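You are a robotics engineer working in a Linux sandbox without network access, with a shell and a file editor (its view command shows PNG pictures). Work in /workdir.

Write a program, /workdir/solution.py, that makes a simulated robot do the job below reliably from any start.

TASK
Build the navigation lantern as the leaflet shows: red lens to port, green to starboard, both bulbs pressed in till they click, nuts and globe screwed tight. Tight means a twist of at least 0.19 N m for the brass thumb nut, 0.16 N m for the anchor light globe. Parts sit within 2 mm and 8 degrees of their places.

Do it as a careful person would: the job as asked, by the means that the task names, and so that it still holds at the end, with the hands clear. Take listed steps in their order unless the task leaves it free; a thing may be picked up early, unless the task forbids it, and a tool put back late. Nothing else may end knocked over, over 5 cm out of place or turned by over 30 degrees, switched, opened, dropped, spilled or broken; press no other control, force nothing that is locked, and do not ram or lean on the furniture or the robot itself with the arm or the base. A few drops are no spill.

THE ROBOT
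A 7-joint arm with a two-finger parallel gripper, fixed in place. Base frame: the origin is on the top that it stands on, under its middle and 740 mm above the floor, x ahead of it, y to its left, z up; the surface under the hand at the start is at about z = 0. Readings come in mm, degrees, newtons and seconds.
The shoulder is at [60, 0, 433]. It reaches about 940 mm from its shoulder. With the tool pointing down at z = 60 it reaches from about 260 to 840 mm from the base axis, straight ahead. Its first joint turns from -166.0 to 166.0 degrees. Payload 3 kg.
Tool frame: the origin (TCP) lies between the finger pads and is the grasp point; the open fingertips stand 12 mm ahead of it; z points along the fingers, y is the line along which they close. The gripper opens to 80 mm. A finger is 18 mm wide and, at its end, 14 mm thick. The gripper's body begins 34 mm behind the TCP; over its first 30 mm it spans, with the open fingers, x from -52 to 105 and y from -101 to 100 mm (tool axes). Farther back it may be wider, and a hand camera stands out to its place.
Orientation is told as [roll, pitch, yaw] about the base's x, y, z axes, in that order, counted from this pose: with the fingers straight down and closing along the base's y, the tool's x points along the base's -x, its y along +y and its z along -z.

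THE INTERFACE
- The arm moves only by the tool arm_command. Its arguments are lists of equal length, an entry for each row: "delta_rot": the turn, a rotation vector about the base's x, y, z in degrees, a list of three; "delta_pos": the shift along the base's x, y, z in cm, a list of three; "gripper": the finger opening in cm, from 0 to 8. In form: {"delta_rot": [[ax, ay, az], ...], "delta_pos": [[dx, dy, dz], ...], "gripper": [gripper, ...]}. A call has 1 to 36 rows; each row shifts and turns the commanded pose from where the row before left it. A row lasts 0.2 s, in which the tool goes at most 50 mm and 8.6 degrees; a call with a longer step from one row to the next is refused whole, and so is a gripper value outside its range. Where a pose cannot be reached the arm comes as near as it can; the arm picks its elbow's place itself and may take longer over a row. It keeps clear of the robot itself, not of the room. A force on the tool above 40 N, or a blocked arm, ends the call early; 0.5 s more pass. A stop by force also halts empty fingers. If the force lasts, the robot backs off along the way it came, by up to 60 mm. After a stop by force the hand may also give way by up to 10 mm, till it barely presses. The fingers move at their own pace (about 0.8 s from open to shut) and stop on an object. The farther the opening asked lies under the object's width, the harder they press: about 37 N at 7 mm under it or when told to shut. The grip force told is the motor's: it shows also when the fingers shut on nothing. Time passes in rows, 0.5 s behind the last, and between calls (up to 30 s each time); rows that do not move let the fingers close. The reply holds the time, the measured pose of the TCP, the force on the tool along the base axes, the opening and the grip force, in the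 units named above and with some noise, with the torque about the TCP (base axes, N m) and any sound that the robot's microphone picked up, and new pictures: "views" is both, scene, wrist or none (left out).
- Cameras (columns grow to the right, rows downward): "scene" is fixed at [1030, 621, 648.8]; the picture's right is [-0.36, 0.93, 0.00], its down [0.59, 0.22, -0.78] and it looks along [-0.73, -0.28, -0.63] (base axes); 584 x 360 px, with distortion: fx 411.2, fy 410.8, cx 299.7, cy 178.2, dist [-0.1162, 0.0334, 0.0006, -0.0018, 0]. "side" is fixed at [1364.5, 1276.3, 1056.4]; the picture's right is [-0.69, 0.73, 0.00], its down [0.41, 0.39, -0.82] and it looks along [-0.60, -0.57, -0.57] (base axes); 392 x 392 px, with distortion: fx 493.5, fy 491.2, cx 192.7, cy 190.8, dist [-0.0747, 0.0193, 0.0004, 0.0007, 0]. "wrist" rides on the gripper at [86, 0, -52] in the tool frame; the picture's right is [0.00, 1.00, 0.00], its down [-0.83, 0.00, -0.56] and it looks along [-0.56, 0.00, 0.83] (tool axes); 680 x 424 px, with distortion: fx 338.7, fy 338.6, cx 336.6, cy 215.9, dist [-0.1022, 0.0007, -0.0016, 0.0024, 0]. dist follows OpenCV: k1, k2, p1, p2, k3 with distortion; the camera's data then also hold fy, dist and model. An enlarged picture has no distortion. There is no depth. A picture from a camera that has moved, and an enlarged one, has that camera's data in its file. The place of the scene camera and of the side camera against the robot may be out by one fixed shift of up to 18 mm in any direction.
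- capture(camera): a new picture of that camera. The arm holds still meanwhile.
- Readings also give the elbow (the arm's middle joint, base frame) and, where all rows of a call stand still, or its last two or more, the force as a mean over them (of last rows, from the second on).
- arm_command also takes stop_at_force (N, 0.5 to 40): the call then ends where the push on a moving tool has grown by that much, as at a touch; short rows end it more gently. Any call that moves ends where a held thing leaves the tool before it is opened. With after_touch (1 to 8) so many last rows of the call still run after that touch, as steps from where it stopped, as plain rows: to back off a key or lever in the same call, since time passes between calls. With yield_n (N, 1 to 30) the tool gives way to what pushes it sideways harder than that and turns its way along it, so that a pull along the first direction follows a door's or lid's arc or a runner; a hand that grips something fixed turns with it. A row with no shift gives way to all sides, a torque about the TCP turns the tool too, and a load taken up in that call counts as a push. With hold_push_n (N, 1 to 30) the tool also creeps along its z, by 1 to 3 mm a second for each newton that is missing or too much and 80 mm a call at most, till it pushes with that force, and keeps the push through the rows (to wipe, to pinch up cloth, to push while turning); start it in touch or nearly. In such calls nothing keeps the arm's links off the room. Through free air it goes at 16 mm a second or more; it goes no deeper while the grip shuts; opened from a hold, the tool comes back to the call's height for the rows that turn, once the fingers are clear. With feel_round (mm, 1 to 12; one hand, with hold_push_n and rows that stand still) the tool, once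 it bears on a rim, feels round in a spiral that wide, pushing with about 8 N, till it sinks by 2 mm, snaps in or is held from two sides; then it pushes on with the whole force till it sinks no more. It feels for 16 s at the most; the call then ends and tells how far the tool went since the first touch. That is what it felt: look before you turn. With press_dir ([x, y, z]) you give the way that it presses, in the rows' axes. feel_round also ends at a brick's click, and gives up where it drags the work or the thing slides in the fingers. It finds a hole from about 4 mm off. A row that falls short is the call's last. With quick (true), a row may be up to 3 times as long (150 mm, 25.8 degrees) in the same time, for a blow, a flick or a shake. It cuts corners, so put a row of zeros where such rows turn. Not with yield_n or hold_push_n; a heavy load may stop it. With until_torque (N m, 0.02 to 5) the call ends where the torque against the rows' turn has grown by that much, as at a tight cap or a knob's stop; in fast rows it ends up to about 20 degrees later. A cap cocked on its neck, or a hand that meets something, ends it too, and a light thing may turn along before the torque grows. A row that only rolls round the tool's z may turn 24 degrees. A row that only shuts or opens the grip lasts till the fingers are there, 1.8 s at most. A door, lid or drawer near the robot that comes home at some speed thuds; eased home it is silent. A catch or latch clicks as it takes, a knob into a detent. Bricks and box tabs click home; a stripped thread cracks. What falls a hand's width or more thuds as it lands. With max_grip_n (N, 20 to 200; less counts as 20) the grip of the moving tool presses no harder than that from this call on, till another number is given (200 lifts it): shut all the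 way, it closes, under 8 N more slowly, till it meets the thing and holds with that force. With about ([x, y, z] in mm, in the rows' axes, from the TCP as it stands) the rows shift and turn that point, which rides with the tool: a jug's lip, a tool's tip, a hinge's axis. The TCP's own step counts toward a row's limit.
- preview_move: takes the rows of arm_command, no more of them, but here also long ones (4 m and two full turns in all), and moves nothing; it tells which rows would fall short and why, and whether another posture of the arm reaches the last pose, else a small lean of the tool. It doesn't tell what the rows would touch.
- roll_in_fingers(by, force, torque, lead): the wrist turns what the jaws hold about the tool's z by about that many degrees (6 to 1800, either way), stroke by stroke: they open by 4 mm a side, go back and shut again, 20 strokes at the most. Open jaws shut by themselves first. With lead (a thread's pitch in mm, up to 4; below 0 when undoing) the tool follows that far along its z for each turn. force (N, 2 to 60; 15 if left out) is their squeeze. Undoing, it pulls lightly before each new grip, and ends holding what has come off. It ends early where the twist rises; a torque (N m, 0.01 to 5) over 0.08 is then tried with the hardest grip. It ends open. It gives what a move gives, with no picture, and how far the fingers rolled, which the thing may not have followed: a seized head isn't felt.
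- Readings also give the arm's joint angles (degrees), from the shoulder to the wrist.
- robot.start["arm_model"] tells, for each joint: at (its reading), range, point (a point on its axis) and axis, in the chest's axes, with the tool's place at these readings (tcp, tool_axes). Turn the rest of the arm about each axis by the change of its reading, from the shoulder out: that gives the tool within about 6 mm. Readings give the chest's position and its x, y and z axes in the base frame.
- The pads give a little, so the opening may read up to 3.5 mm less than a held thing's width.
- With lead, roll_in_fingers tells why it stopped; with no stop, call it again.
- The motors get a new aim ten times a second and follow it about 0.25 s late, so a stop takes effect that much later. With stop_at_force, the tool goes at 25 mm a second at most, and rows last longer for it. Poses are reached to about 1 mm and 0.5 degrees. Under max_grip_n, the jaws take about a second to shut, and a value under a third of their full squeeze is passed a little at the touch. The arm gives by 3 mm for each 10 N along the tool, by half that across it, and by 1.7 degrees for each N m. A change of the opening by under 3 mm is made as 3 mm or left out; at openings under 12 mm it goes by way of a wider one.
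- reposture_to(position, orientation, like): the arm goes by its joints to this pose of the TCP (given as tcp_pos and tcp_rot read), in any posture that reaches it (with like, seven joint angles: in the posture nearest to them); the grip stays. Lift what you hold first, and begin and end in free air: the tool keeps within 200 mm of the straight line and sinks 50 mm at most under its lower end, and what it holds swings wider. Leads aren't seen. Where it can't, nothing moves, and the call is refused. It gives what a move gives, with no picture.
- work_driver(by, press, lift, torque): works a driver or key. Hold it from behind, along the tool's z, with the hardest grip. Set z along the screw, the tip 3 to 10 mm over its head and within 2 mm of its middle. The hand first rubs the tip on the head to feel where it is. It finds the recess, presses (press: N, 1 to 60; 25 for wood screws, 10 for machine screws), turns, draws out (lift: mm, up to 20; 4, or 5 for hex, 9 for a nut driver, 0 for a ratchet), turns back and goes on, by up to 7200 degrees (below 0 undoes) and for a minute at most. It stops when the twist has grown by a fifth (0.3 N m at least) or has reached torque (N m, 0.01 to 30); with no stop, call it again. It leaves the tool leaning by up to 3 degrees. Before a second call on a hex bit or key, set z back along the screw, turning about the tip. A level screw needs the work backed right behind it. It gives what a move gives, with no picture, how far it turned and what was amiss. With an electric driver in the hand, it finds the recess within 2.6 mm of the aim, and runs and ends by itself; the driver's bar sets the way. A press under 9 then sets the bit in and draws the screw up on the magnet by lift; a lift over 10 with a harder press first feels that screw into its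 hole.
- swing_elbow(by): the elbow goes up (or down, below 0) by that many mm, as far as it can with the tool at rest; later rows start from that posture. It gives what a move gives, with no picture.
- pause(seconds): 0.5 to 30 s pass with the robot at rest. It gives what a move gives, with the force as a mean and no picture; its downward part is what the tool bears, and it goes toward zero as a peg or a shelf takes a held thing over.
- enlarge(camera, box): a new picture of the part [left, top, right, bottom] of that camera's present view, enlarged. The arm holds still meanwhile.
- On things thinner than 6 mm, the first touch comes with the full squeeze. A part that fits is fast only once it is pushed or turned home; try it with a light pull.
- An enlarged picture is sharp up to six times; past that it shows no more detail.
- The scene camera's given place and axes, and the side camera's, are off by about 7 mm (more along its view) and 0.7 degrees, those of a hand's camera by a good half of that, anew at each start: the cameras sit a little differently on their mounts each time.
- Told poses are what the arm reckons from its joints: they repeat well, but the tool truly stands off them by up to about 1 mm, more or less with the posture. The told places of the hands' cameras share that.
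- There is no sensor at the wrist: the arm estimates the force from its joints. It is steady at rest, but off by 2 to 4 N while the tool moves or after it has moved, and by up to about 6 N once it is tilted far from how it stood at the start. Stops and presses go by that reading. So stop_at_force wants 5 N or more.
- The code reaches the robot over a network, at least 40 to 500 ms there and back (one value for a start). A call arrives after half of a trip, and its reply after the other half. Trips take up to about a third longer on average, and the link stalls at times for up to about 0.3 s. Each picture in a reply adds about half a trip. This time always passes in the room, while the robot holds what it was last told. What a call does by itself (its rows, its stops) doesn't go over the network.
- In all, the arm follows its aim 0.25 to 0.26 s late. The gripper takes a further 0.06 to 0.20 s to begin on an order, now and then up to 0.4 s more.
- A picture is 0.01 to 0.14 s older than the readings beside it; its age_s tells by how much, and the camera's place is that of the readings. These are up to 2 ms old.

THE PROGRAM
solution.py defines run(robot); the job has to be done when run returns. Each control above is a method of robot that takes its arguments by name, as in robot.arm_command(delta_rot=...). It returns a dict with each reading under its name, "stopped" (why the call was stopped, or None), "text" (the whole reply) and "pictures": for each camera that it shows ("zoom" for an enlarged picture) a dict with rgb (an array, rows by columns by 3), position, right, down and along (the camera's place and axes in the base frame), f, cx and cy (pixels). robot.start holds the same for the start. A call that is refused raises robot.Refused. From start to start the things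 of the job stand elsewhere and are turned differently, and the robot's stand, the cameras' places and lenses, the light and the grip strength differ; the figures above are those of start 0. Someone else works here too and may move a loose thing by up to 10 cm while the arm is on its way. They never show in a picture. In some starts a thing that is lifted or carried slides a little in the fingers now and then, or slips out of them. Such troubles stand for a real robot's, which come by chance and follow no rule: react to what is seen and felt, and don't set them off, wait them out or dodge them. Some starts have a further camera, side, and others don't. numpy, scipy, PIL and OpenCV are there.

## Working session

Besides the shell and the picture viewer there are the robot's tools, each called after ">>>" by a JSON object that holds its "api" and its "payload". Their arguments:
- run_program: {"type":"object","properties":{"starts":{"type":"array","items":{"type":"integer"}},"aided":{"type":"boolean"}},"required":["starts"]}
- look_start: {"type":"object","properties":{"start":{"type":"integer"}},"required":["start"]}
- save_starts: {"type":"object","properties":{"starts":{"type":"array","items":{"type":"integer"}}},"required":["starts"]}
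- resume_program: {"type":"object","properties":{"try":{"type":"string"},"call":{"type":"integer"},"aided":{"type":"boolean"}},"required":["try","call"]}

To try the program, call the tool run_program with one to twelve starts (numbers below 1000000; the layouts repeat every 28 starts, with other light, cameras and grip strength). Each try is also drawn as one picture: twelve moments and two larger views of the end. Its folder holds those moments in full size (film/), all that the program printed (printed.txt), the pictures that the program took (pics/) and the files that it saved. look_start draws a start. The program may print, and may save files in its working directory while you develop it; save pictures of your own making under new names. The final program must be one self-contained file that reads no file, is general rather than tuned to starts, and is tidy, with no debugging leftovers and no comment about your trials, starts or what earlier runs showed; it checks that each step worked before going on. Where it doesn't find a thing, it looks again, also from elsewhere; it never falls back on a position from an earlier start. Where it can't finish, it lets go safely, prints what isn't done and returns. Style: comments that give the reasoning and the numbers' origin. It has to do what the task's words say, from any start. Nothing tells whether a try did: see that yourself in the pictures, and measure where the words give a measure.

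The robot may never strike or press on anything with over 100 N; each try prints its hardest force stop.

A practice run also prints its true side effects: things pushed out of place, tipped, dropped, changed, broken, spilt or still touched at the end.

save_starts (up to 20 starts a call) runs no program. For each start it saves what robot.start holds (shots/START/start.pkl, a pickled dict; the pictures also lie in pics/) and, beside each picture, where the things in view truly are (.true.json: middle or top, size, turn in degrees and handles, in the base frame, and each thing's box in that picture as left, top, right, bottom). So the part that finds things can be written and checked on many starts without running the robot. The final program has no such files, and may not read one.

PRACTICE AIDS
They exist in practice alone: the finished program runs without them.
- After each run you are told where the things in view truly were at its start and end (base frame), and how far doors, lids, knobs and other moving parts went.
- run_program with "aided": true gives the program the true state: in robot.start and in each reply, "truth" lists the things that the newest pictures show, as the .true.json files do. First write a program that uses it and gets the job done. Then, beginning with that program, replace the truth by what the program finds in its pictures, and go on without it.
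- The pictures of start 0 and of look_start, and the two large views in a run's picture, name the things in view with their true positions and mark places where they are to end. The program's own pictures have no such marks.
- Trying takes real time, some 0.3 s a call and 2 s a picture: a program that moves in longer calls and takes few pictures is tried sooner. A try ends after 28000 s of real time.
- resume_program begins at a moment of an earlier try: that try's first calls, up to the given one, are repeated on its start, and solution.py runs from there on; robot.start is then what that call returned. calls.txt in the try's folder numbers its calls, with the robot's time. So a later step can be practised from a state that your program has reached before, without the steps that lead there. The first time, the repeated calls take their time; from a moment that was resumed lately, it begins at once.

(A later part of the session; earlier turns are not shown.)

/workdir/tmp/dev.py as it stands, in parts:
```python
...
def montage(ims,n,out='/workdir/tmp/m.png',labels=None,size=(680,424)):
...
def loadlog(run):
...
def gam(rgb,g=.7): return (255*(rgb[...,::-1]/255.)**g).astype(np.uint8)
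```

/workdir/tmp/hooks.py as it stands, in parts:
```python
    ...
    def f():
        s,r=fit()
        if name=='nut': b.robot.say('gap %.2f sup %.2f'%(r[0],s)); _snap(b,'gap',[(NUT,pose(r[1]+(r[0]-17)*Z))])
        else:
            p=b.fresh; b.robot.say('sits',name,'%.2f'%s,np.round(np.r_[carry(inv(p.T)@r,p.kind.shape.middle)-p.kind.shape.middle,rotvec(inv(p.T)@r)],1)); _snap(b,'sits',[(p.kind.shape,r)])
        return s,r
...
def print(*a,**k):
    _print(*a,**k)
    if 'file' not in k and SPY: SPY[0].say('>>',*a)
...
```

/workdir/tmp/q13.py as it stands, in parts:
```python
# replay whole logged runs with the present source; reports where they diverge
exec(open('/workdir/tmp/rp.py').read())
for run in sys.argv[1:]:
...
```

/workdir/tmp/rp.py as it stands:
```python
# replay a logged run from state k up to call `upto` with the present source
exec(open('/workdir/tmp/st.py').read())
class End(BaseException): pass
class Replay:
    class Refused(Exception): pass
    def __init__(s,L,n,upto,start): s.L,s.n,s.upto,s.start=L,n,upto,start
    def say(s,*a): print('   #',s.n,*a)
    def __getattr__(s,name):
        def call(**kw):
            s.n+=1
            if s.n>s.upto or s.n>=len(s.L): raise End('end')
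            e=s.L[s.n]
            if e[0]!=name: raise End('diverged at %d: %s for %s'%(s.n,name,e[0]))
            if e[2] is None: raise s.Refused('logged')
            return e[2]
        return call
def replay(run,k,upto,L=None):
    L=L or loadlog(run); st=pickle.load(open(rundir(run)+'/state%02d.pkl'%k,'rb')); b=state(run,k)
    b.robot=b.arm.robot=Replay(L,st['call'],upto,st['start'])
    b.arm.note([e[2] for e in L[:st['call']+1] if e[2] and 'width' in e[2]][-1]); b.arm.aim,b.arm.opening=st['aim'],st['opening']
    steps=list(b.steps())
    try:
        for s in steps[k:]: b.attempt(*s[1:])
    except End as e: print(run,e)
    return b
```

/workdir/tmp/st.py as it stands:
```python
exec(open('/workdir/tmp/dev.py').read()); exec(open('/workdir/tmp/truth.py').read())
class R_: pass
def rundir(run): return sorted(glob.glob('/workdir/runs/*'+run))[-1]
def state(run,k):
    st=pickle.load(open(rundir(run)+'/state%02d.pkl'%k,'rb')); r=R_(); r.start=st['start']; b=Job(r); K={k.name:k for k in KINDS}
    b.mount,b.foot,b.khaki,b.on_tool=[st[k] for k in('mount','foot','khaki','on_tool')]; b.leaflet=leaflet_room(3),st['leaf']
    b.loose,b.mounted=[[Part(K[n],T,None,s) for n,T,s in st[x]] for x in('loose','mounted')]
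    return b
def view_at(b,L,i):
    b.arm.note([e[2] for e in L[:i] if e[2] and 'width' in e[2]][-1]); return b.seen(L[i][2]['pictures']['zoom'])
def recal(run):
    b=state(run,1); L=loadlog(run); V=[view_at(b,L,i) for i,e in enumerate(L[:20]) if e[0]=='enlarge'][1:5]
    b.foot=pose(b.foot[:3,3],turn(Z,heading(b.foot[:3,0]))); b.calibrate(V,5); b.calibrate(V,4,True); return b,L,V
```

```bash
cd /workdir; ls runs/036_start84 | grep -v jpg | head -40; grep -n "" runs/036_start84/trace.txt | sed -n '/^[0-9]*:73[5-9]/,$p' | cut -c1-230 | head -70
```

```text
calls.txt
film
film.png
log.pkl
pics
printed.txt
ribs0209.npz
ribs0235.npz
ribs0269.npz
ribs0301.npz
solution.py
state01.pkl
state02.pkl
state03.pkl
state04.pkl
state05.pkl
state06.pkl
state07.pkl
state08.pkl
state09.pkl
state10.pkl
state11.pkl
state12.pkl
state13.pkl
state14.pkl
state15.pkl
state16.pkl
state17.pkl
state18.pkl
trace.txt
950:735 pause {seconds: 0.5} -> t1228 p[394.9,280.0,189.7] r[0.2,-0.2,-44.8] F[1.1,1.4,-2.0] M[-0.31,0.05,0.04] w49.3 g24.1  mean force: [1.02, 1.4, -1.99]
951:736 enlarge {camera: wrist,box: [146,166,559,424]} ->   1.49 times; it has an f, cx and cy of its own
952:   # inhand globe 0.54/68 [-0.2  0.  -0.3 -0.  -1.4 -0.1] w 49.3 
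953:737 pause {seconds: 0.5} -> t1230 p[394.9,280.0,189.8] r[0.2,-0.2,-44.8] F[1.1,1.4,-2.0] M[-0.32,0.05,0.04] w49.3 g24.4  mean force: [1.03, 1.39, -1.98]
954:738 enlarge {camera: wrist,box: [0,0,680,424]} ->   0.73 times; it has an f, cx and cy of its own
955:   # foot [ 0.92 -0.02  0.08 -0.06  0.01 -0.01]
956:739 arm_command {n: 1,d: [-0.4,-0.5,0.0],r: [0.8,1.0,-0.1],g: 0.0} -> t1232 p[394.1,279.8,189.7] r[-0.1,1.2,-45.0] F[-0.4,3.5,-0.1] M[-0.42,-0.08,0.1] w49.3 g24.3  
957:740 arm_command {n: 9,d: [0.0,0.0,-44.6],r: [-0.0,-0.0,0.0],g: 0.0,stop_at_force: 8} -> t1234 p[394.6,280.1,145.3] r[0.0,1.2,-45.0] F[0.9,0.4,0.7] M[-0.11,-0.04,0.27] w49.3 g24.1  
958:741 arm_command {n: 3,d: [-0.1,-0.2,0.0],r: [-0.0,-0.0,0.0],g: 0.0} -> t1235 p[394.1,279.5,145.1] r[0.0,1.2,-45.0] F[1.1,1.9,-0.5] M[-0.16,-0.11,0.16] w49.3 g23.9  
959:742 arm_command {n: 3,d: [0.2,0.1,0.0],r: [0.0,0.0,0.0],g: 0.0} -> t1236 p[394.2,279.6,144.7] r[-0.1,1.2,-45.0] F[0.9,0.2,0.0] M[-0.07,0.1,0.13] w49.3 g23.9  
960:743 arm_command {n: 13,d: [0.0,0.0,-19.0],r: [0.0,0.0,0.0],g: 0.0,stop_at_force: 8} -> t1238 p[394.0,280.4,142.5] r[-0.2,1.1,-45.0] F[2.0,3.7,-1.7] M[-0.26,0.16,0.09] w49.3 g23.7 stopped in row 3: the force on the tool changed
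961:744 arm_command {n: 2,d: [0.0,0.0,0.0],r: [0.0,0.0,0.0],g: 0.0,hold_push_n: 8,feel_round: 2.5} -> t1255 p[394.1,280.4,142.2] r[-0.3,1.5,-46.3] F[-8.4,13.2,5.5] M[-0.54,0.05,0.11] w49.3 g24.3  mean force: [0.86, 1.95, 5.7] | th
962:   # lower globe False off [1.2,0.2,12.8] calls 5
963:745 pause {seconds: 0.5} -> t1256 p[394.1,280.4,142.2] r[-0.3,1.5,-46.2] F[-8.6,13.4,5.4] M[-0.55,0.06,0.11] w49.3 g24.2  mean force: [-8.59, 13.5, 5.31]
964:746 enlarge {camera: wrist,box: [147,170,554,424]} ->   1.51 times; it has an f, cx and cy of its own
965:   # inhand globe 0.52/67 [ 0.5  0.1  7.2 -0.2 -5.9 -0.2] w 49.3 SLID
966:747 arm_command {n: 5,d: [0.0,0.0,47.8],r: [0.0,0.0,0.0],g: 0.0} -> t1259 p[397.9,276.5,188.4] r[-0.8,1.5,-47.3] F[2.5,-0.1,-31.4] M[0.12,0.05,0.03] w49.3 g24.3  
967:748 pause {seconds: 0.5} -> t1260 p[397.5,276.4,188.1] r[-0.8,1.6,-47.3] F[2.1,1.6,-32.8] M[-0.11,0.17,0.01] w49.3 g24.0  mean force: [2.16, 1.57, -32.79]
968:749 enlarge {camera: wrist,box: [164,194,533,424]} ->   1.69 times; it has an f, cx and cy of its own
969:   # inhand globe 0.78/73 [-0.1 -0.   0.5  0.3 -0.1 -0.7] w 49.3 SLID
970:750 pause {seconds: 0.5} -> t1263 p[397.5,276.4,188.1] r[-0.8,1.6,-47.3] F[2.2,1.6,-32.8] M[-0.08,0.18,0.01] w49.3 g23.6  mean force: [2.14, 1.62, -32.81]
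971:751 enlarge {camera: wrist,box: [0,0,680,424]} ->   0.73 times; it has an f, cx and cy of its own
972:   # foot [-0.72  0.23  0.51  0.03  0.01  0.1 ]
973:752 arm_command {n: 1,d: [1.0,0.4,0.0],r: [3.3,2.8,0.6],g: 0.0} -> t1264 p[397.8,277.2,188.3] r[-0.6,5.2,-47.2] F[1.4,1.8,-32.4] M[-0.42,-0.02,0.04] w49.3 g23.9  
974:753 arm_command {n: 8,d: [0.0,0.0,-36.3],r: [-0.0,-0.0,-0.0],g: 0.0,stop_at_force: 8} -> t1267 p[397.1,276.7,151.2] r[-0.4,5.8,-47.0] F[1.1,-0.1,-30.4] M[-0.14,-0.14,0.19] w49.3 g24.2  
975:754 arm_command {n: 3,d: [-1.0,2.1,0.0],r: [0.0,-0.0,0.0],g: 0.0} -> t1268 p[396.3,278.5,151.8] r[-0.4,5.8,-47.0] F[1.4,0.8,-31.6] M[-0.19,-0.11,0.28] w49.3 g24.1  
976:755 arm_command {n: 3,d: [-0.6,1.2,0.0],r: [0.0,0.0,0.0],g: 0.0} -> t1270 p[396.5,279.8,151.7] r[-0.4,5.8,-47.0] F[-1.5,0.8,-33.3] M[-0.14,-0.29,0.16] w49.3 g23.6  
977:756 arm_command {n: 3,d: [-0.7,0.5,0.0],r: [0.0,0.0,0.0],g: 0.0} -> t1271 p[395.8,280.3,152.0] r[-0.4,5.9,-47.1] F[1.4,4.3,-32.4] M[-0.58,-0.05,0.14] w49.3 g23.6  
978:757 arm_command {n: 3,d: [-0.4,0.3,0.0],r: [0.0,0.0,0.0],g: 0.0} -> t1272 p[395.5,280.3,151.7] r[-0.4,5.8,-47.0] F[2.2,2.7,-31.0] M[-0.36,0.08,0.21] w49.3 g24.4  
979:758 arm_command {n: 13,d: [0.0,0.0,-19.0],r: [0.0,0.0,0.0],g: 0.0,stop_at_force: 8} -> t1274 p[395.0,281.1,150.2] r[-0.3,5.6,-47.1] F[0.9,1.1,-32.1] M[-0.26,-0.01,0.13] w49.3 g24.4 stopped in row 5: the force on the tool chang
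980:759 arm_command {n: 2,d: [0.0,0.0,0.0],r: [0.0,0.0,0.0],g: 0.0,hold_push_n: 8,feel_round: 2.5} -> t1277 p[389.6,285.4,144.6] r[0.2,4.3,-46.1] F[-1.5,1.0,-32.9] M[-0.19,-0.4,0.01] w49.3 g24.7 stopped in row 2: it sank and bears
981:   # lower globe True off [7.6,-0.8,6.3] calls 7
982:760 pause {seconds: 0.5} -> t1278 p[389.5,285.5,144.6] r[0.2,4.2,-46.1] F[-1.2,0.6,-33.3] M[-0.19,-0.37,0.0] w49.3 g24.0  mean force: [-1.21, 0.61, -33.16]
983:761 enlarge {camera: wrist,box: [171,202,527,424]} ->   1.75 times; it has an f, cx and cy of its own
984:   # inhand globe 0.78/72 [-0.5 -0.1  0.1 -0.1 -1.8  1. ] w 49.3 SLID
985:   # put_in globe height 6.7 calls 25
986:762 arm_command {n: 1,d: [0.0,0.0,0.0],r: [0.0,0.0,0.0],g: 57.5} -> t1281 p[389.8,285.8,145.0] r[0.2,4.2,-46.1] F[0.6,1.1,-0.5] M[-0.01,-0.05,0.23] w57.2 g0.0  mean force: [-0.45, 1.64, -7.59]
987:763 arm_command {n: 3,d: [0.0,0.0,45.0],r: [0.0,0.0,0.0],g: 57.5} -> t1283 p[388.7,285.2,188.1] r[0.1,4.3,-46.1] F[2.3,0.2,-0.9] M[0.01,0.27,0.03] w57.2 g0.2  
988:764 reposture_to {position: [394.9,280.1,191.1],orientation: [0.0,0.0,-45.0]} -> t1284 p[394.7,281.2,191.0] r[0.1,-0.2,-45.0] F[1.2,2.9,1.4] M[-0.19,-0.02,0.09] w57.2 g0.0  
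989:765 arm_command {n: 1,d: [0.0,0.0,0.0],r: [0.0,0.0,0.0],g: 80.0} -> t1285 p[394.9,280.4,190.7] r[0.1,-0.2,-45.0] F[1.7,0.2,-1.5] M[-0.04,0.06,0.07] w80.1 g0.0  mean force: [1.8, 0.92, -1.27]
990:766 pause {seconds: 0.5} -> t1286 p[394.9,280.4,190.7] r[0.1,-0.2,-45.0] F[1.7,0.2,-1.5] M[-0.03,0.06,0.05] w80.1 g0.0  mean force: [1.75, 0.2, -1.52]
991:767 enlarge {camera: wrist,box: [216,155,477,317]} ->   2.54 times; it has an f, cx and cy of its own
992:   # sits globe 0.66 [ 1.5 -2.1 -0.5  2.5  3.7  0.2]
993:768 arm_command {n: 1,d: [0.0,0.0,0.0],r: [0.0,0.0,0.0],g: 64.0,max_grip_n: 200} -> t1287 p[394.9,280.4,190.6] r[0.1,-0.2,-45.0] F[1.7,0.2,-1.5] M[-0.04,0.05,0.06] w64.0 g0.1  mean force: [1.73, 0.19, -1.5]
994:769 arm_command {n: 11,d: [-1.8,3.4,-50.7],r: [0.0,0.0,0.0],g: 64.0,stop_at_force: 8} -> t1290 p[393.1,283.4,140.2] r[0.1,-0.2,-45.0] F[1.3,3.3,0.4] M[-0.32,0.08,0.11] w64.0 g0.0  
995:770 roll_in_fingers {by: 360.0,lead: 3.0,force: 30,torque: 0.35} -> t1320 p[389.9,287.3,136.9] r[-0.2,-0.7,-45.0] F[-1.1,1.7,-1.6] M[-0.18,-0.17,0.22] w74.4 g0.1  mean force: [-1.4, 1.93, -1.26] | fingers rolled: 360.0 | strok
996:771 arm_command {n: 2,d: [0.0,0.0,45.0],r: [0.0,0.0,0.0],g: 74.4} -> t1322 p[390.0,287.1,182.1] r[-0.2,-0.8,-45.0] F[1.7,3.4,0.1] M[-0.23,0.18,0.03] w74.4 g0.0  
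997:772 reposture_to {position: [394.9,280.1,191.1],orientation: [0.0,0.0,-45.0]} -> t1323 p[395.0,280.4,191.3] r[-0.1,0.2,-45.0] F[1.1,1.3,0.0] M[-0.24,0.12,0.11] w74.4 g0.0  
998:773 arm_command {n: 1,d: [0.0,0.0,0.0],r: [0.0,0.0,0.0],g: 80.0} -> t1324 p[395.1,280.5,191.2] r[-0.1,0.2,-45.0] F[1.0,1.3,0.2] M[-0.23,0.1,0.09] w80.1 g0.0  mean force: [1.07, 1.35, 0.23]
999:774 pause {seconds: 0.5} -> t1325 p[395.1,280.5,191.2] r[-0.1,0.2,-45.0] F[1.1,1.4,0.3] M[-0.26,0.11,0.1] w80.1 g0.0  mean force: [1.09, 1.36, 0.23]
1000:775 enlarge {camera: wrist,box: [217,155,476,316]} ->   2.56 times; it has an f, cx and cy of its own
1001:   # sits globe 0.53 [ 0.1  1.5  6.2 -3.4  0.7 -0.1]
1002:776 reposture_to {position: [394.9,280.1,191.1],orientation: [0.0,0.0,45.0]} -> t1328 p[395.2,280.4,190.9] r[-0.1,0.0,45.3] F[0.3,1.0,-0.6] M[-0.03,0.14,0.01] w80.1 g0.1  
1003:777 pause {seconds: 0.5} -> t1330 p[395.1,280.6,190.9] r[-0.1,0.0,45.2] F[0.2,1.0,-0.6] M[-0.02,0.14,0.02] w80.1 g0.2  mean force: [0.31, 1.02, -0.57]
1004:778 enlarge {camera: wrist,box: [217,153,478,316]} ->   2.53 times; it has an f, cx and cy of its own
1005:   # sits globe 0.18 [ 0.8 -0.6  4.1  1.2  1.6 -0.2]
1006:779 reposture_to {position: [394.9,280.1,191.1],orientation: [0.0,0.0,150.0]} -> t1333 p[395.0,280.6,191.3] r[0.1,-0.1,150.2] F[1.0,2.3,-1.7] M[-0.15,0.11,0.0] w80.1 g0.1  
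1007:780 pause {seconds: 0.5} -> t1334 p[395.0,280.6,191.3] r[0.1,-0.1,150.1] F[1.0,2.3,-1.7] M[-0.18,0.12,0.01] w80.1 g0.1  mean force: [1.02, 2.24, -1.63]
1008:781 enlarge {camera: wrist,box: [209,134,501,315]} ->   2.26 times; it has an f, cx and cy of its own
1009:   # sits globe 0.34 [-0.8 -0.9 12.   1.4 -1.6 -0. ]
1010:   # >> Trouble: the globe is not to be seen in its place
1011:782 reposture_to {position: [437.1,200.3,331.7],orientation: [0.0,0.0,120.0]} -> t1336 p[437.7,200.3,331.6] r[0.1,-0.1,120.2] F[-0.4,-0.3,-1.1] M[0.1,-0.06,0.07] w80.1 g0.0  
1012:783 pause {seconds: 0.5} -> t1337 p[437.7,200.6,331.4] r[0.2,-0.1,119.8] F[1.8,0.6,-0.5] M[-0.07,0.21,0.1] w80.1 g0.1  mean force: [0.92, 0.25, -0.76]
1013:784 enlarge {camera: wrist,box: [0,0,680,424]} ->   0.73 times; it has an f, cx and cy of its own
1014:   # notice 1.6s [] gone []
1015:785 reposture_to {position: [474.7,322.3,331.7],orientation: [0.0,0.0,-150.0]} -> t1342 p[474.7,322.7,331.8] r[0.0,-0.3,-150.0] F[0.1,1.6,-1.2] M[-0.22,-0.08,0.04] w80.1 g0.1  
1016:786 pause {seconds: 0.5} -> t1343 p[474.7,322.6,331.9] r[0.0,-0.2,-150.1] F[0.2,1.7,-1.1] M[-0.23,-0.08,0.03] w80.1 g0.0  mean force: [0.13, 1.6, -1.1]
1017:787 enlarge {camera: wrist,box: [0,0,680,424]} ->   0.73 times; it has an f, cx and cy of its own
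1018:   # notice 2.4s [] gone []
1019:788 reposture_to {position: [751.3,272.6,228.2],orientation: [0.0,0.0,150.0]} -> t1348 p[751.4,272.2,227.8] r[0.1,0.0,150.0] F[1.2,-0.5,-1.0] M[-0.03,0.1,0.12] w80.1 g0.1  
```

```bash
cd /workdir; cat tmp/dev.py | head -60; sed -n '961p;980p' runs/036_start84/trace.txt; grep -n "^72[0-9]\|^73[0-4]" runs/036_start84/trace.txt | cut -c1-220
```

```text
import pickle,sys,glob,time
for f in sorted(glob.glob('/workdir/src/[0-8]*.py')): exec(compile(open(f).read(),f,'exec'))
np.set_printoptions(precision=2,suppress=True,linewidth=170)
def overlay(view,items,gam=0.6,up=1):
    im=(255*(view.rgb/255.)**gam).astype(np.uint8)[...,::-1].copy()
    if up>1: im=cv2.resize(im,None,fx=up,fy=up,interpolation=cv2.INTER_CUBIC)
    for shape,Tc in items:
        try: P,al,rim=visible_edges(view,shape,Tc,count=500)
        except Exception as e: print(e); continue
        uv=(view.pixels(carry(Tc,P))+.5)*up-.5
        for (u,v),r in zip(uv,rim): im[min(int(round(v)),im.shape[0]-1),min(int(round(u)),im.shape[1]-1)]=(0,0,255) if r else (255,255,0)
    return im
def montage(ims,n,out='/workdir/tmp/m.png',labels=None,size=(680,424)):
    cs=[]
    for i,im in enumerate(ims):
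        s=min(size[0]/im.shape[1],size[1]/im.shape[0])
        if abs(s-1)>.01: im=cv2.resize(im,(int(im.shape[1]*s),int(im.shape[0]*s)),interpolation=cv2.INTER_AREA if s<1 else cv2.INTER_CUBIC)
        c=np.zeros((size[1],size[0],3),np.uint8); c[:im.shape[0],:im.shape[1]]=im[:size[1],:size[0]]
        if labels: cv2.putText(c,str(labels[i]),(4,14),0,0.45,(255,0,255),1)
        cs.append(c)
    while len(cs)%n: cs.append(np.zeros_like(cs[0]))
    cv2.imwrite(out,np.vstack([np.hstack(cs[i:i+n]) for i in range(0,len(cs),n)]))
def loadlog(run):
    import os
    if not os.path.exists(run): run=sorted(glob.glob('/workdir/runs/*'+run+'*'))[-1]
    out=[]
    with open(run+'/log.pkl','rb') as f:
        while True:
            try: e=pickle.load(f)
            except Exception: break
            if e[2] and e[0]!='start':
                for v in e[2].get('pictures',{}).values(): v['rgb']=cv2.imdecode(v['rgb'],1)
            out.append(e)
    return out
def gam(rgb,g=.7): return (255*(rgb[...,::-1]/255.)**g).astype(np.uint8)
744 arm_command {n: 2,d: [0.0,0.0,0.0],r: [0.0,0.0,0.0],g: 0.0,hold_push_n: 8,feel_round: 2.5} -> t1255 p[394.1,280.4,142.2] r[-0.3,1.5,-46.3] F[-8.4,13.2,5.5] M[-0.54,0.05,0.11] w49.3 g24.3  mean force: [0.86, 1.95, 5.7] | the tool went since the first touch: [0.0, 0.0, -0.2]
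759 arm_command {n: 2,d: [0.0,0.0,0.0],r: [0.0,0.0,0.0],g: 0.0,hold_push_n: 8,feel_round: 2.5} -> t1277 p[389.6,285.4,144.6] r[0.2,4.3,-46.1] F[-1.5,1.0,-32.9] M[-0.19,-0.4,0.01] w49.3 g24.7 stopped in row 2: it sank and bears again, or is held from two sides; the commanded pose is now the measured one mean force: [-1.98, 3.3, -26.14] | the tool went since the first touch: [-5.6, 3.3, -5.1] | stopped in row 2: it sank and bears again, or is held from two sides; the commanded pose is now the measured one
929:720 arm_command {n: 3,d: [0.0,0.0,45.0],r: [0.0,0.0,0.0],g: 25.8} -> t1200 p[394.8,279.8,173.2] r[0.7,-0.3,135.2] F[1.6,0.5,-1.8] M[0.02,0.07,-0.16] w25.5 g0.1  
932:721 reposture_to {position: [30.5,364.9,137.3],orientation: [0.0,0.0,-165.0]} -> t1203 p[30.1,364.7,137.8] r[0.0,0.2,-165.2] F[2.0,-0.1,-3.0] M[0.08,0.26,0.08] w25.5 g0.1  
933:722 arm_command {n: 1,d: [0.0,0.0,0.0],r: [0.0,0.0,0.0],g: 80.0} -> t1204 p[30.1,364.8,137.7] r[0.0,0.2,-165.2] F[2.0,-0.1,-3.0] M[0.1,0.25,0.09] w79.9 g0.1  mean force: [1.94, -0.07, -3.03]
934:723 pause {seconds: 0.5} -> t1205 p[30.1,364.8,137.8] r[0.0,0.2,-165.2] F[1.9,-0.1,-3.1] M[0.08,0.25,0.08] w79.9 g0.0  mean force: [1.95, -0.06, -3.03]
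935:724 enlarge {camera: wrist,box: [34,24,616,387]} ->   0.98 times; it has an f, cx and cy of its own
938:725 reposture_to {position: [12.8,364.3,102.7],orientation: [0.0,0.0,60.1]} -> t1212 p[12.4,364.0,102.4] r[0.0,-0.1,60.1] F[0.0,1.4,-0.8] M[-0.07,0.09,0.15] w79.9 g0.1  
939:726 pause {seconds: 0.5} -> t1213 p[12.4,364.0,102.5] r[0.0,-0.1,60.2] F[-0.1,1.4,-0.8] M[-0.09,0.07,0.16] w79.9 g0.1  mean force: [-0.05, 1.41, -0.77]
940:727 enlarge {camera: wrist,box: [161,107,557,355]} ->   1.60 times; it has an f, cx and cy of its own
942:728 arm_command {n: 1,d: [0.0,0.0,0.0],r: [0.0,0.0,0.0],g: 62.0} -> t1216 p[12.4,364.0,102.5] r[0.0,-0.1,60.2] F[-0.1,1.4,-0.8] M[-0.07,0.08,0.16] w60.9 g0.1  mean force: [-0.06, 1.43, -0.79]
943:729 arm_command {n: 15,d: [0.0,-0.2,-60.1],r: [-0.0,0.1,0.0],g: 62.0,stop_at_force: 8} -> t1220 p[12.7,363.6,42.3] r[0.0,-0.1,60.2] F[3.2,0.7,-0.9] M[-0.01,0.23,0.23] w60.9 g0.2  
944:730 arm_command {n: 1,d: [0.0,0.0,0.0],r: [0.0,0.0,0.0],g: 0.0,max_grip_n: 30} -> t1222 p[12.7,363.5,42.2] r[0.0,-0.1,60.2] F[3.1,0.8,-0.9] M[-0.02,0.21,0.22] w49.5 g24.4  mean force: [3.26, 0.74, -0.76]
945:731 arm_command {n: 4,d: [0.0,0.0,60.0],r: [-5.0,-0.6,0.0],g: 0.0} -> t1223 p[12.7,362.9,102.8] r[-3.1,4.1,60.1] F[-1.0,2.3,-1.7] M[-0.24,-0.21,0.05] w49.5 g24.5  
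946:732 pause {seconds: 0.5} -> t1224 p[12.7,363.0,102.6] r[-3.1,4.1,60.1] F[-0.9,2.3,-1.8] M[-0.27,-0.19,0.06] w49.5 g24.7  mean force: [-0.93, 2.23, -1.73]
947:733 enlarge {camera: wrist,box: [155,161,576,424]} ->   1.45 times; it has an f, cx and cy of its own
949:734 reposture_to {position: [394.9,280.1,190.0],orientation: [0.0,-0.0,-44.9]} -> t1227 p[395.3,279.7,190.0] r[0.2,-0.3,-44.9] F[1.0,1.5,-2.0] M[-0.33,0.06,0.06] w49.3 g24.8  
```

```bash
cd /workdir; cat > tmp/q19.py <<'E'
exec(open('/workdir/tmp/st.py').read())
L=loadlog('036_start84')
ids=[736,738,746,749,751,761]
montage([gam(L[i][2]['pictures']['zoom']['rgb']) for i in ids],2,labels=ids)
E
python tmp/q19.py
```

```text
(no output)
```

View /workdir/tmp/m.png

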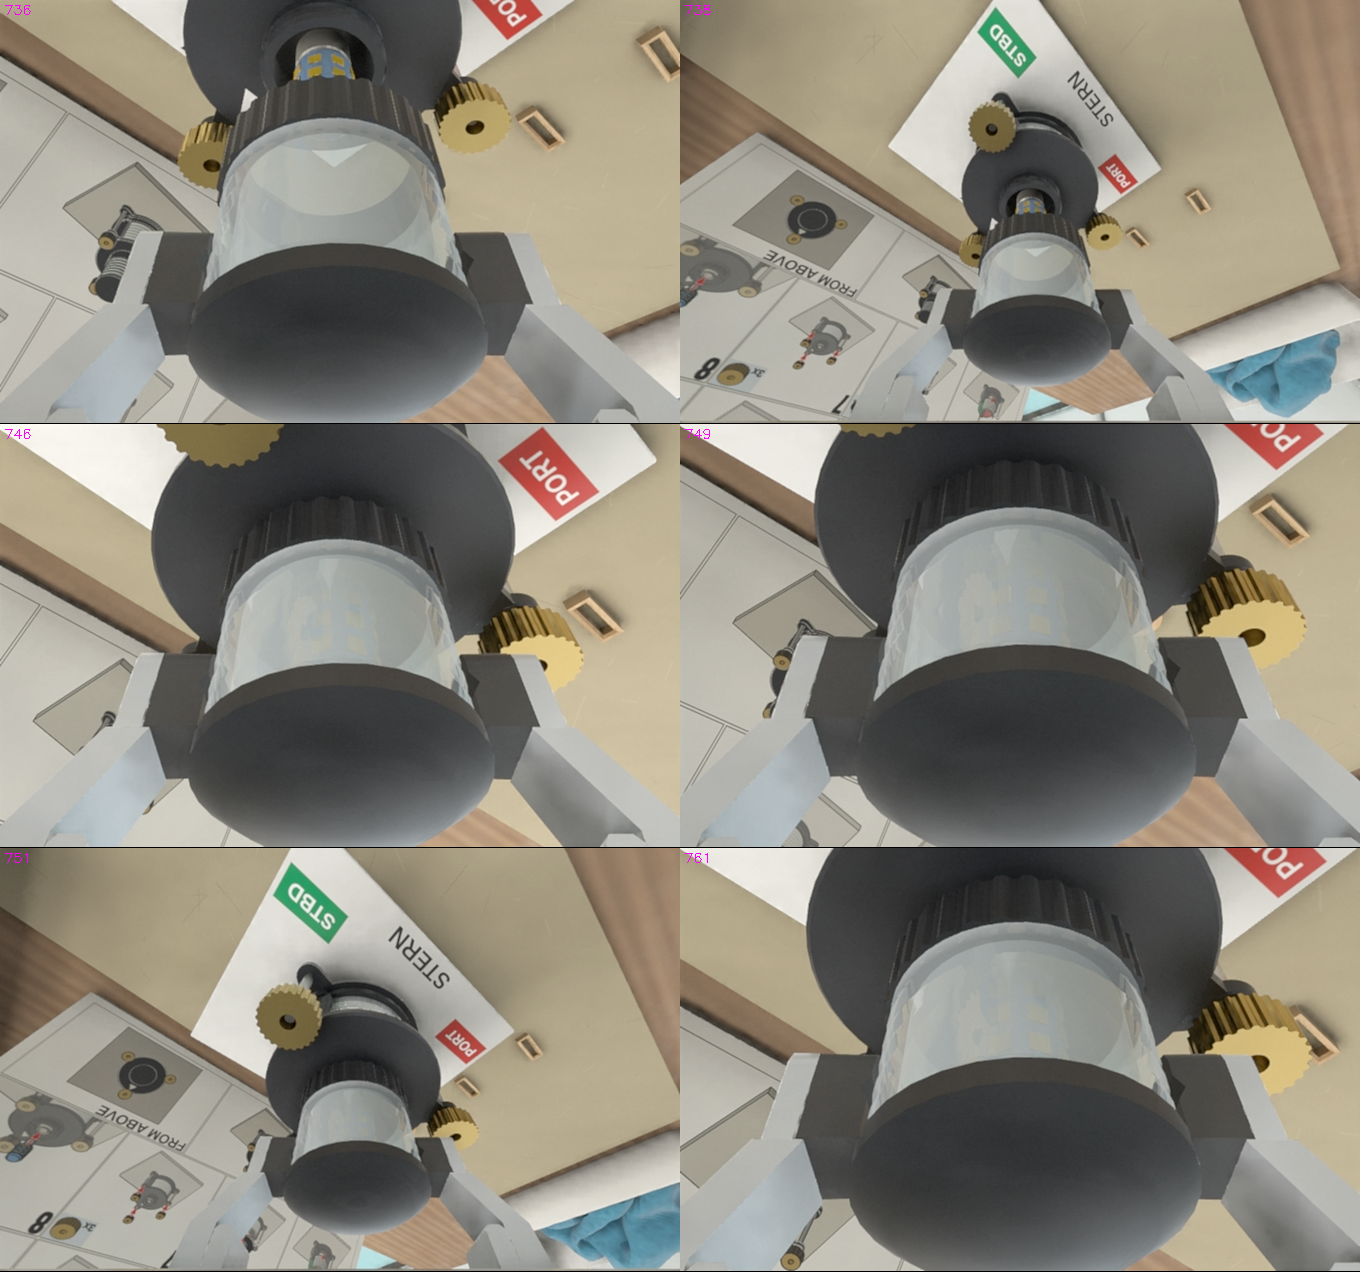

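```bash
cd /workdir; grep -h "lower globe" runs/03[2-6]*/trace.txt | sort | uniq -c | sort -k9 | head -60; grep -h "inhand globe" runs/03[2-6]*/trace.txt | awk '{print $4}' | cut -d/ -f1 | sort | uniq -c | tr '\n' ' '; echo; grep "inhand globe" runs/036_start84/trace.txt; grep -h "lower nut" runs/03[3-6]*/trace.txt | awk '{print $4,$6}' | tr -d '[]' | awk -F'[ ,]' '{print $1,$4}' | sort | uniq -c | tr '\n' ';'
```

```text
      1    # lower globe True off [0.2,1.0,6.0] calls 3
      1    # lower globe True off [0.4,-0.3,6.7] calls 3
      1    # lower globe True off [0.5,-0.1,6.2] calls 3
      1    # lower globe True off [0.6,-0.2,6.6] calls 3
      1    # lower globe True off [1.1,0.2,6.2] calls 3
      1    # lower globe True off [1.3,-0.3,7.7] calls 3
      1    # lower globe True off [-0.3,-0.1,6.3] calls 4
      1    # lower globe True off [0.3,-0.2,6.6] calls 4
      1    # lower globe True off [0.3,1.0,6.3] calls 4
      1    # lower globe True off [0.4,-0.6,6.0] calls 4
      1    # lower globe True off [0.5,0.2,6.4] calls 4
      1    # lower globe True off [0.7,-0.4,9.0] calls 4
      1    # lower globe True off [1.0,0.4,7.1] calls 4
      1    # lower globe True off [1.2,0.6,6.2] calls 4
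      1    # lower globe True off [1.3,1.1,6.3] calls 4
      1    # lower globe True off [1.7,0.0,6.7] calls 4
      1    # lower globe False off [1.2,0.2,12.8] calls 5
      1    # lower globe True off [-0.1,0.4,6.0] calls 5
      1    # lower globe True off [-0.8,-1.2,6.3] calls 5
      1    # lower globe True off [0.1,0.5,5.9] calls 5
      1    # lower globe True off [0.4,-1.0,6.7] calls 5
      1    # lower globe True off [0.6,-0.6,6.2] calls 5
      1    # lower globe True off [0.8,0.1,5.6] calls 5
      1    # lower globe True off [0.9,-0.2,6.5] calls 5
      1    # lower globe True off [1.0,0.1,6.9] calls 5
      1    # lower globe True off [1.1,-0.6,6.9] calls 5
      1    # lower globe True off [1.2,-0.1,6.4] calls 5
      1    # lower globe True off [1.7,-0.2,5.9] calls 5
      1    # lower globe True off [0.1,1.4,7.8] calls 6
      1    # lower globe True off [1.5,-0.1,6.2] calls 6
      1    # lower globe True off [3.0,-0.8,7.2] calls 6
      1    # lower globe True off [1.1,-0.1,7.5] calls 7
      1    # lower globe True off [1.2,-0.2,7.3] calls 7
      1    # lower globe True off [1.3,0.4,7.6] calls 7
      1    # lower globe True off [7.6,-0.8,6.3] calls 7
      1    # lower globe False off [0.4,-0.6,6.1] calls 9
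      1    # lower globe True off [-0.1,0.6,8.6] calls 9
      1 0.52       1 0.54       1 0.56       2 0.58       3 0.63       1 0.64       3 0.65       2 0.67       1 0.68       1 0.69       1 0.70       1 0.71       3 0.72       4 0.73       6 0.74       4 0.75       5 0.76       6 0.77       4 0.78      10 0.79       7 0.80      12 0.81      11 0.82      16 0.83       8 0.84       8 0.85      10 0.86       6 0.87       2 0.88       1 0.89       1 0.90       1 0.92       1 0.94       1 0.96 
   # inhand globe 0.83/65 [-0.2  0.  -0.3 -0.  -1.4 -0.1] w 49.5 
   # inhand globe 0.54/68 [-0.2  0.  -0.3 -0.  -1.4 -0.1] w 49.3 
   # inhand globe 0.52/67 [ 0.5  0.1  7.2 -0.2 -5.9 -0.2] w 49.3 SLID
   # inhand globe 0.78/73 [-0.1 -0.   0.5  0.3 -0.1 -0.7] w 49.3 SLID
   # inhand globe 0.78/72 [-0.5 -0.1  0.1 -0.1 -1.8  1. ] w 49.3 SLID
      1 True 5.4;      1 True 5.5;      1 True 5.6;      3 True 5.8;      1 True 5.9;      1 True 6.0;      3 True 6.1;      5 True 6.2;      6 True 6.3;      9 True 6.4;      6 True 6.5;      7 True 6.6;      7 True 6.7;      3 True 6.8;      5 True 6.9;      4 True 7.0;      5 True 7.1;      5 True 7.2;      4 True 7.3;      3 True 7.4;      1 True 7.5;      1 True 7.6;      1 True 7.7;      2 True 7.8;      1 True 8.0;
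```

```bash
cd /workdir; ls runs/036_start84/o07[34]*; python - <<'E'
exec(open('/workdir/tmp/dev.py').read())
fs=sorted(glob.glob('/workdir/runs/036_start84/o07[34]*hand*'))
montage([cv2.imread(f) for f in fs],2,labels=[f[-14:] for f in fs])
E
```

```text
runs/036_start84/o0733_hand.jpg
runs/036_start84/o0736_hand.jpg
runs/036_start84/o0746_hand.jpg
runs/036_start84/o0749_hand.jpg
```

View /workdir/tmp/m.png

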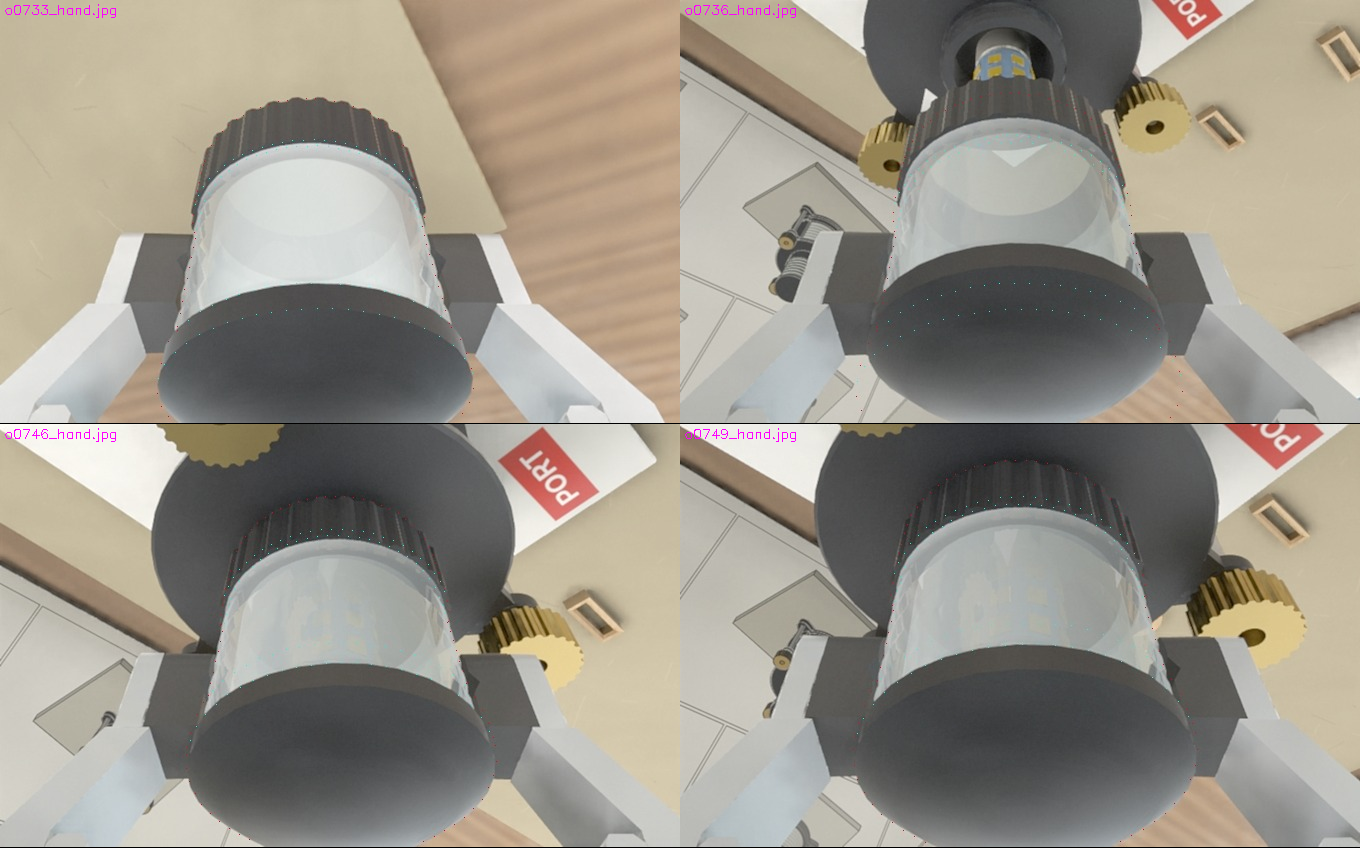

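```bash
cd /workdir; cat > tmp/q20.py <<'E'
exec(open('/workdir/tmp/rp.py').read())
_settle=settle
def settle(S,*a,**k):
    x=_settle(S,*a,**k)
    if B and B[0].robot.n in (733,736,746): print(B[0].robot.n,'%.2f/%d'%(S[0].support,S[0].rim.sum()),np.round(x,1))
    return x
B=[]
_st=state
def state(*a):
    b=_st(*a); B.append(b); return b
replay('036_start84',18,748)
E
python tmp/q20.py; grep -B8 -A14 "lower globe False off .0.4" runs/03*/trace.txt | cut -c24-260 | grep -v "pause\|enlarge"
```

```text
733 0.83/65 [-0.2  0.  -0.3 -0.  -1.4 -0.1  1.8]
736 0.57/67 [ 1.3 -0.   0.6  0.5  0.3  0.6 -0.4]
736 0.73/77 [ 0.6 -0.   3.7  0.6  1.4  0.2 -0.1]
736 0.60/58 [ 2.5  0.1 -3.  -0.1  3.4  2.4  0.7]
736 0.63/60 [ 1.2 -0.1 -3.4 -0.2 -4.1 -1.1  0.5]
736 0.73/77 [ 0.6 -0.   3.7  0.6  1.4  0.2 -0.1]
736 0.49/77 [ 0.2 -0.   2.3 -0.3 -4.3  0.1 -0.1]
736 0.39/74 [ 0.4 -0.5  1.  -0.  -2.4 -5.2  0.1]
736 0.57/60 [ 1.7  0.2 -3.6  0.2  0.3  2.7  0.6]
736 0.74/80 [-0.5 -0.3  3.9  0.2  6.9  1.4 -0.3]
736 0.75/80 [ 0.4  0.   2.5 -0.2 -0.7 -0.3 -0.1]
736 0.74/85 [-1.1  0.3  2.9  0.3 -7.9  0.9 -0.4]
736 0.49/103 [-1.6 -0.3  0.6  0.5 -5.  -1.2 -0.3]
736 0.42/62 [-1.7  0.4  2.9 -0.4 -3.8  0.3 -0.6]
736 0.74/81 [-0.5 -0.1 -0.3  0.1  7.3 -0.1 -0.1]
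736 0.75/80 [ 0.2  0.  -1.3 -0.2 -0.6 -0.2  0.1]
736 0.74/86 [-0.8  0.2 -0.9  0.2 -8.   1.  -0.1]
736 0.56/100 [  1.7  -0.   -1.6  -0.6 -14.7  -0.2   0.4]
036_start84 diverged at 745: arm_command for pause
txt-774 arm_command {n: 3,d: [-0.1,0.1,0.0],r: [0.0,0.0,0.0],g: 0.0} -> t1622 p[395.3,279.3,144.8] r[-0.1,1.1,178.4] F[0.5,1.0,-2.7] M[-0.11,-0.13,-0.03] w50.8 g28.0  
txt-775 arm_command {n: 3,d: [-0.1,0.1,0.0],r: [0.0,0.0,0.0],g: 0.0} -> t1624 p[394.8,279.7,144.9] r[-0.1,1.1,178.4] F[-0.8,0.8,-2.4] M[-0.14,-0.22,0.0] w50.8 g27.6  
txt-776 arm_command {n: 3,d: [0.1,-0.1,0.0],r: [0.0,0.0,0.0],g: 0.0} -> t1626 p[394.8,279.7,144.9] r[-0.1,1.1,178.4] F[-1.6,2.0,-1.4] M[-0.24,-0.39,0.0] w50.8 g27.7  
txt-777 arm_command {n: 3,d: [0.1,-0.1,0.0],r: [0.0,0.0,0.0],g: 0.0} -> t1627 p[394.8,279.7,144.7] r[-0.1,1.1,178.4] F[-0.4,-0.1,-1.4] M[0.02,-0.34,0.02] w50.8 g27.7  
txt-778 arm_command {n: 13,d: [0.0,0.0,-19.0],r: [0.0,0.0,0.0],g: 0.0,stop_at_force: 8} -> t1630 p[395.7,279.8,135.2] r[-0.1,1.0,178.4] F[-0.2,1.5,-4.3] M[-0.16,-0.27,-0.05] w50.8 g28.3 stopped in row 8: the force on the tool changed by 
txt-779 arm_command {n: 2,d: [0.0,0.0,0.0],r: [0.0,0.0,0.0],g: 0.0,hold_push_n: 8,feel_round: 2.5} -> t1647 p[395.4,279.3,135.1] r[-0.7,1.1,179.8] F[-0.5,3.9,7.6] M[-0.23,-0.32,-0.09] w50.8 g27.8  mean force: [0.36, 1.24, 6.07] | the too
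txt-780 arm_command {n: 2,d: [0.0,0.0,0.0],r: [0.0,0.0,0.0],g: 0.0,hold_push_n: 8,feel_round: 2.5} -> t1664 p[395.2,280.1,134.9] r[-0.2,0.6,-179.1] F[-1.3,-1.8,7.8] M[-0.14,-0.34,0.07] w50.8 g27.6  mean force: [-0.5, 0.92, 5.62] | the to
txt-781 arm_command {n: 2,d: [0.0,0.0,0.0],r: [0.0,0.0,0.0],g: 0.0,hold_push_n: 8,feel_round: 2.5} -> t1682 p[395.2,280.0,134.8] r[-0.4,1.6,-177.9] F[2.5,0.2,7.7] M[-0.2,-0.17,-0.04] w50.8 g27.9  mean force: [-0.01, 0.78, 5.87] | the too
txt:   # lower globe False off [0.4,-0.6,6.1] calls 9
txt-   # inhand globe 0.74/69 [ 1.   0.1 -0.9 -0.2 -2.8 -3.9] w 50.8 SLID
txt-784 arm_command {n: 6,d: [0.0,0.0,54.9],r: [0.0,0.0,0.0],g: 0.0} -> t1687 p[394.0,279.8,187.1] r[-0.3,1.6,-178.9] F[0.2,0.1,-0.9] M[-0.07,-0.22,-0.14] w50.8 g27.8  
txt-   # inhand globe 0.79/71 [ 0.3  0.  -0.3  0.1 -0.1 -0.1] w 50.8 SLID
txt-   # foot [ 0.21 -0.59 -0.33  0.13  0.07 -0.04]
txt-789 arm_command {n: 1,d: [-1.6,-0.3,0.0],r: [-0.1,-1.4,-6.2],g: 0.0} -> t1693 p[393.1,279.5,187.9] r[-0.3,2.9,175.0] F[0.6,0.5,-1.3] M[-0.14,-0.27,-0.2] w50.8 g28.2  
txt-790 arm_command {n: 10,d: [0.0,0.0,-46.3],r: [-0.0,0.0,-0.0],g: 0.0,stop_at_force: 8} -> t1696 p[392.6,280.1,140.7] r[-0.3,2.8,174.6] F[1.1,0.5,0.0] M[-0.17,-0.21,0.08] w50.8 g28.1  
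txt-791 arm_command {n: 3,d: [0.5,-0.2,0.0],r: [0.0,0.0,-0.0],g: 0.0} -> t1697 p[393.5,279.3,141.2] r[-0.3,2.8,174.6] F[-0.7,-0.2,-0.2] M[-0.01,-0.25,0.02] w50.8 g27.6  
txt-792 arm_command {n: 3,d: [0.1,0.2,0.0],r: [0.0,0.0,0.0],g: 0.0} -> t1699 p[393.2,279.8,141.6] r[-0.3,2.8,174.6] F[0.0,0.5,0.1] M[-0.16,-0.14,0.02] w50.8 g27.6  
```

```bash
cd /workdir; for s in 85 89 82; do echo == $s; grep "#" runs/036_start$s/trace.txt | grep -v "foot \[" | tail -42 | head -22 | cut -c1-200; done
```

```text
== 85
   # plan 0.1s screen None
   # plan 0.1s screen None
   # plan 0.1s screen None
   # plan 0.1s screen None
   # >> Trouble: the hand can't get at the screen
   # notice 2.0s ['screen r2 [24.5,-620.8,22.7] s1.7'] gone ['screen']
   # plan 0.1s screen None
   # plan 0.1s screen None
   # plan 0.1s screen None
   # plan 0.1s screen None
   # >> Trouble: the hand can't get at the screen
   # notice 2.0s ['screen r2 [24.4,-620.6,22.7] s1.7'] gone ['screen']
   # plan 0.1s screen None
   # plan 0.1s screen None
   # plan 0.1s screen None
   # plan 0.1s screen None
   # >> Trouble: the hand can't get at the screen
   # notice 1.9s ['screen r2 [24.4,-620.5,22.8] s1.7'] gone ['screen']
   # plan 0.1s screen None
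   # plan 0.1s screen None
   # plan 0.1s screen None
   # plan 0.1s screen None
== 89
   # plan 0.1s screen None
   # plan 0.1s screen None
   # plan 0.1s screen None
   # plan 0.1s screen None
   # >> Trouble: the hand can't get at the screen
   # notice 1.5s ['screen r2 [279.8,539.5,14.8] s1.7'] gone ['screen']
   # plan 0.1s screen None
   # plan 0.1s screen None
   # plan 0.1s screen None
   # plan 0.1s screen None
   # >> Trouble: the hand can't get at the screen
   # notice 1.5s ['screen r2 [279.8,539.5,14.7] s1.7'] gone ['screen']
   # plan 0.1s screen None
   # plan 0.1s screen None
   # plan 0.1s screen None
   # plan 0.1s screen None
   # >> Trouble: the hand can't get at the screen
   # notice 1.5s ['screen r2 [279.8,539.7,14.8] s1.7'] gone ['screen']
   # plan 0.1s screen None
   # plan 0.1s screen None
   # plan 0.1s screen None
   # plan 0.1s screen None
== 82
   # plan 0.4s nut None
   # plan 0.4s nut None
   # plan 0.4s nut None
   # plan 0.4s nut None
   # >> Trouble: the hand can't get at the nut
   # notice 1.0s ['nut r0 [317.6,330.6,27.0] s1.7'] gone ['nut']
   # plan 0.4s nut None
   # plan 0.3s nut None
   # plan 0.3s nut None
   # plan 0.3s nut None
   # >> Trouble: the hand can't get at the nut
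   # notice 0.9s ['nut r0 [317.9,330.9,27.0] s1.8'] gone ['nut']
   # plan 0.4s nut None
   # plan 0.3s nut None
   # plan 0.4s nut None
   # plan 0.4s nut None
   # >> Trouble: the hand can't get at the nut
   # notice 1.0s ['nut r0 [317.9,330.8,26.9] s1.8'] gone ['nut']
   # plan 0.4s nut None
   # plan 0.4s nut None
   # plan 0.3s nut None
   # plan 0.3s nut None
```

```bash
cd /workdir; python - <<'E'
exec(open('/workdir/tmp/dev.py').read())
fs=[]
for s in (85,89,82):
    fs+=sorted(glob.glob('/workdir/runs/036_start%d/o*notice*'%s))[-2:]
print(fs)
montage([cv2.imread(f) for f in fs],2,labels=[f[-30:] for f in fs])
E
```

```text
['/workdir/runs/036_start85/o0178_notice827.jpg', '/workdir/runs/036_start85/o0182_notice228.jpg', '/workdir/runs/036_start89/o0209_notice548.jpg', '/workdir/runs/036_start89/o0213_notice573.jpg', '/workdir/runs/036_start82/o0737_notice371.jpg', '/workdir/runs/036_start82/o0741_notice223.jpg']
```

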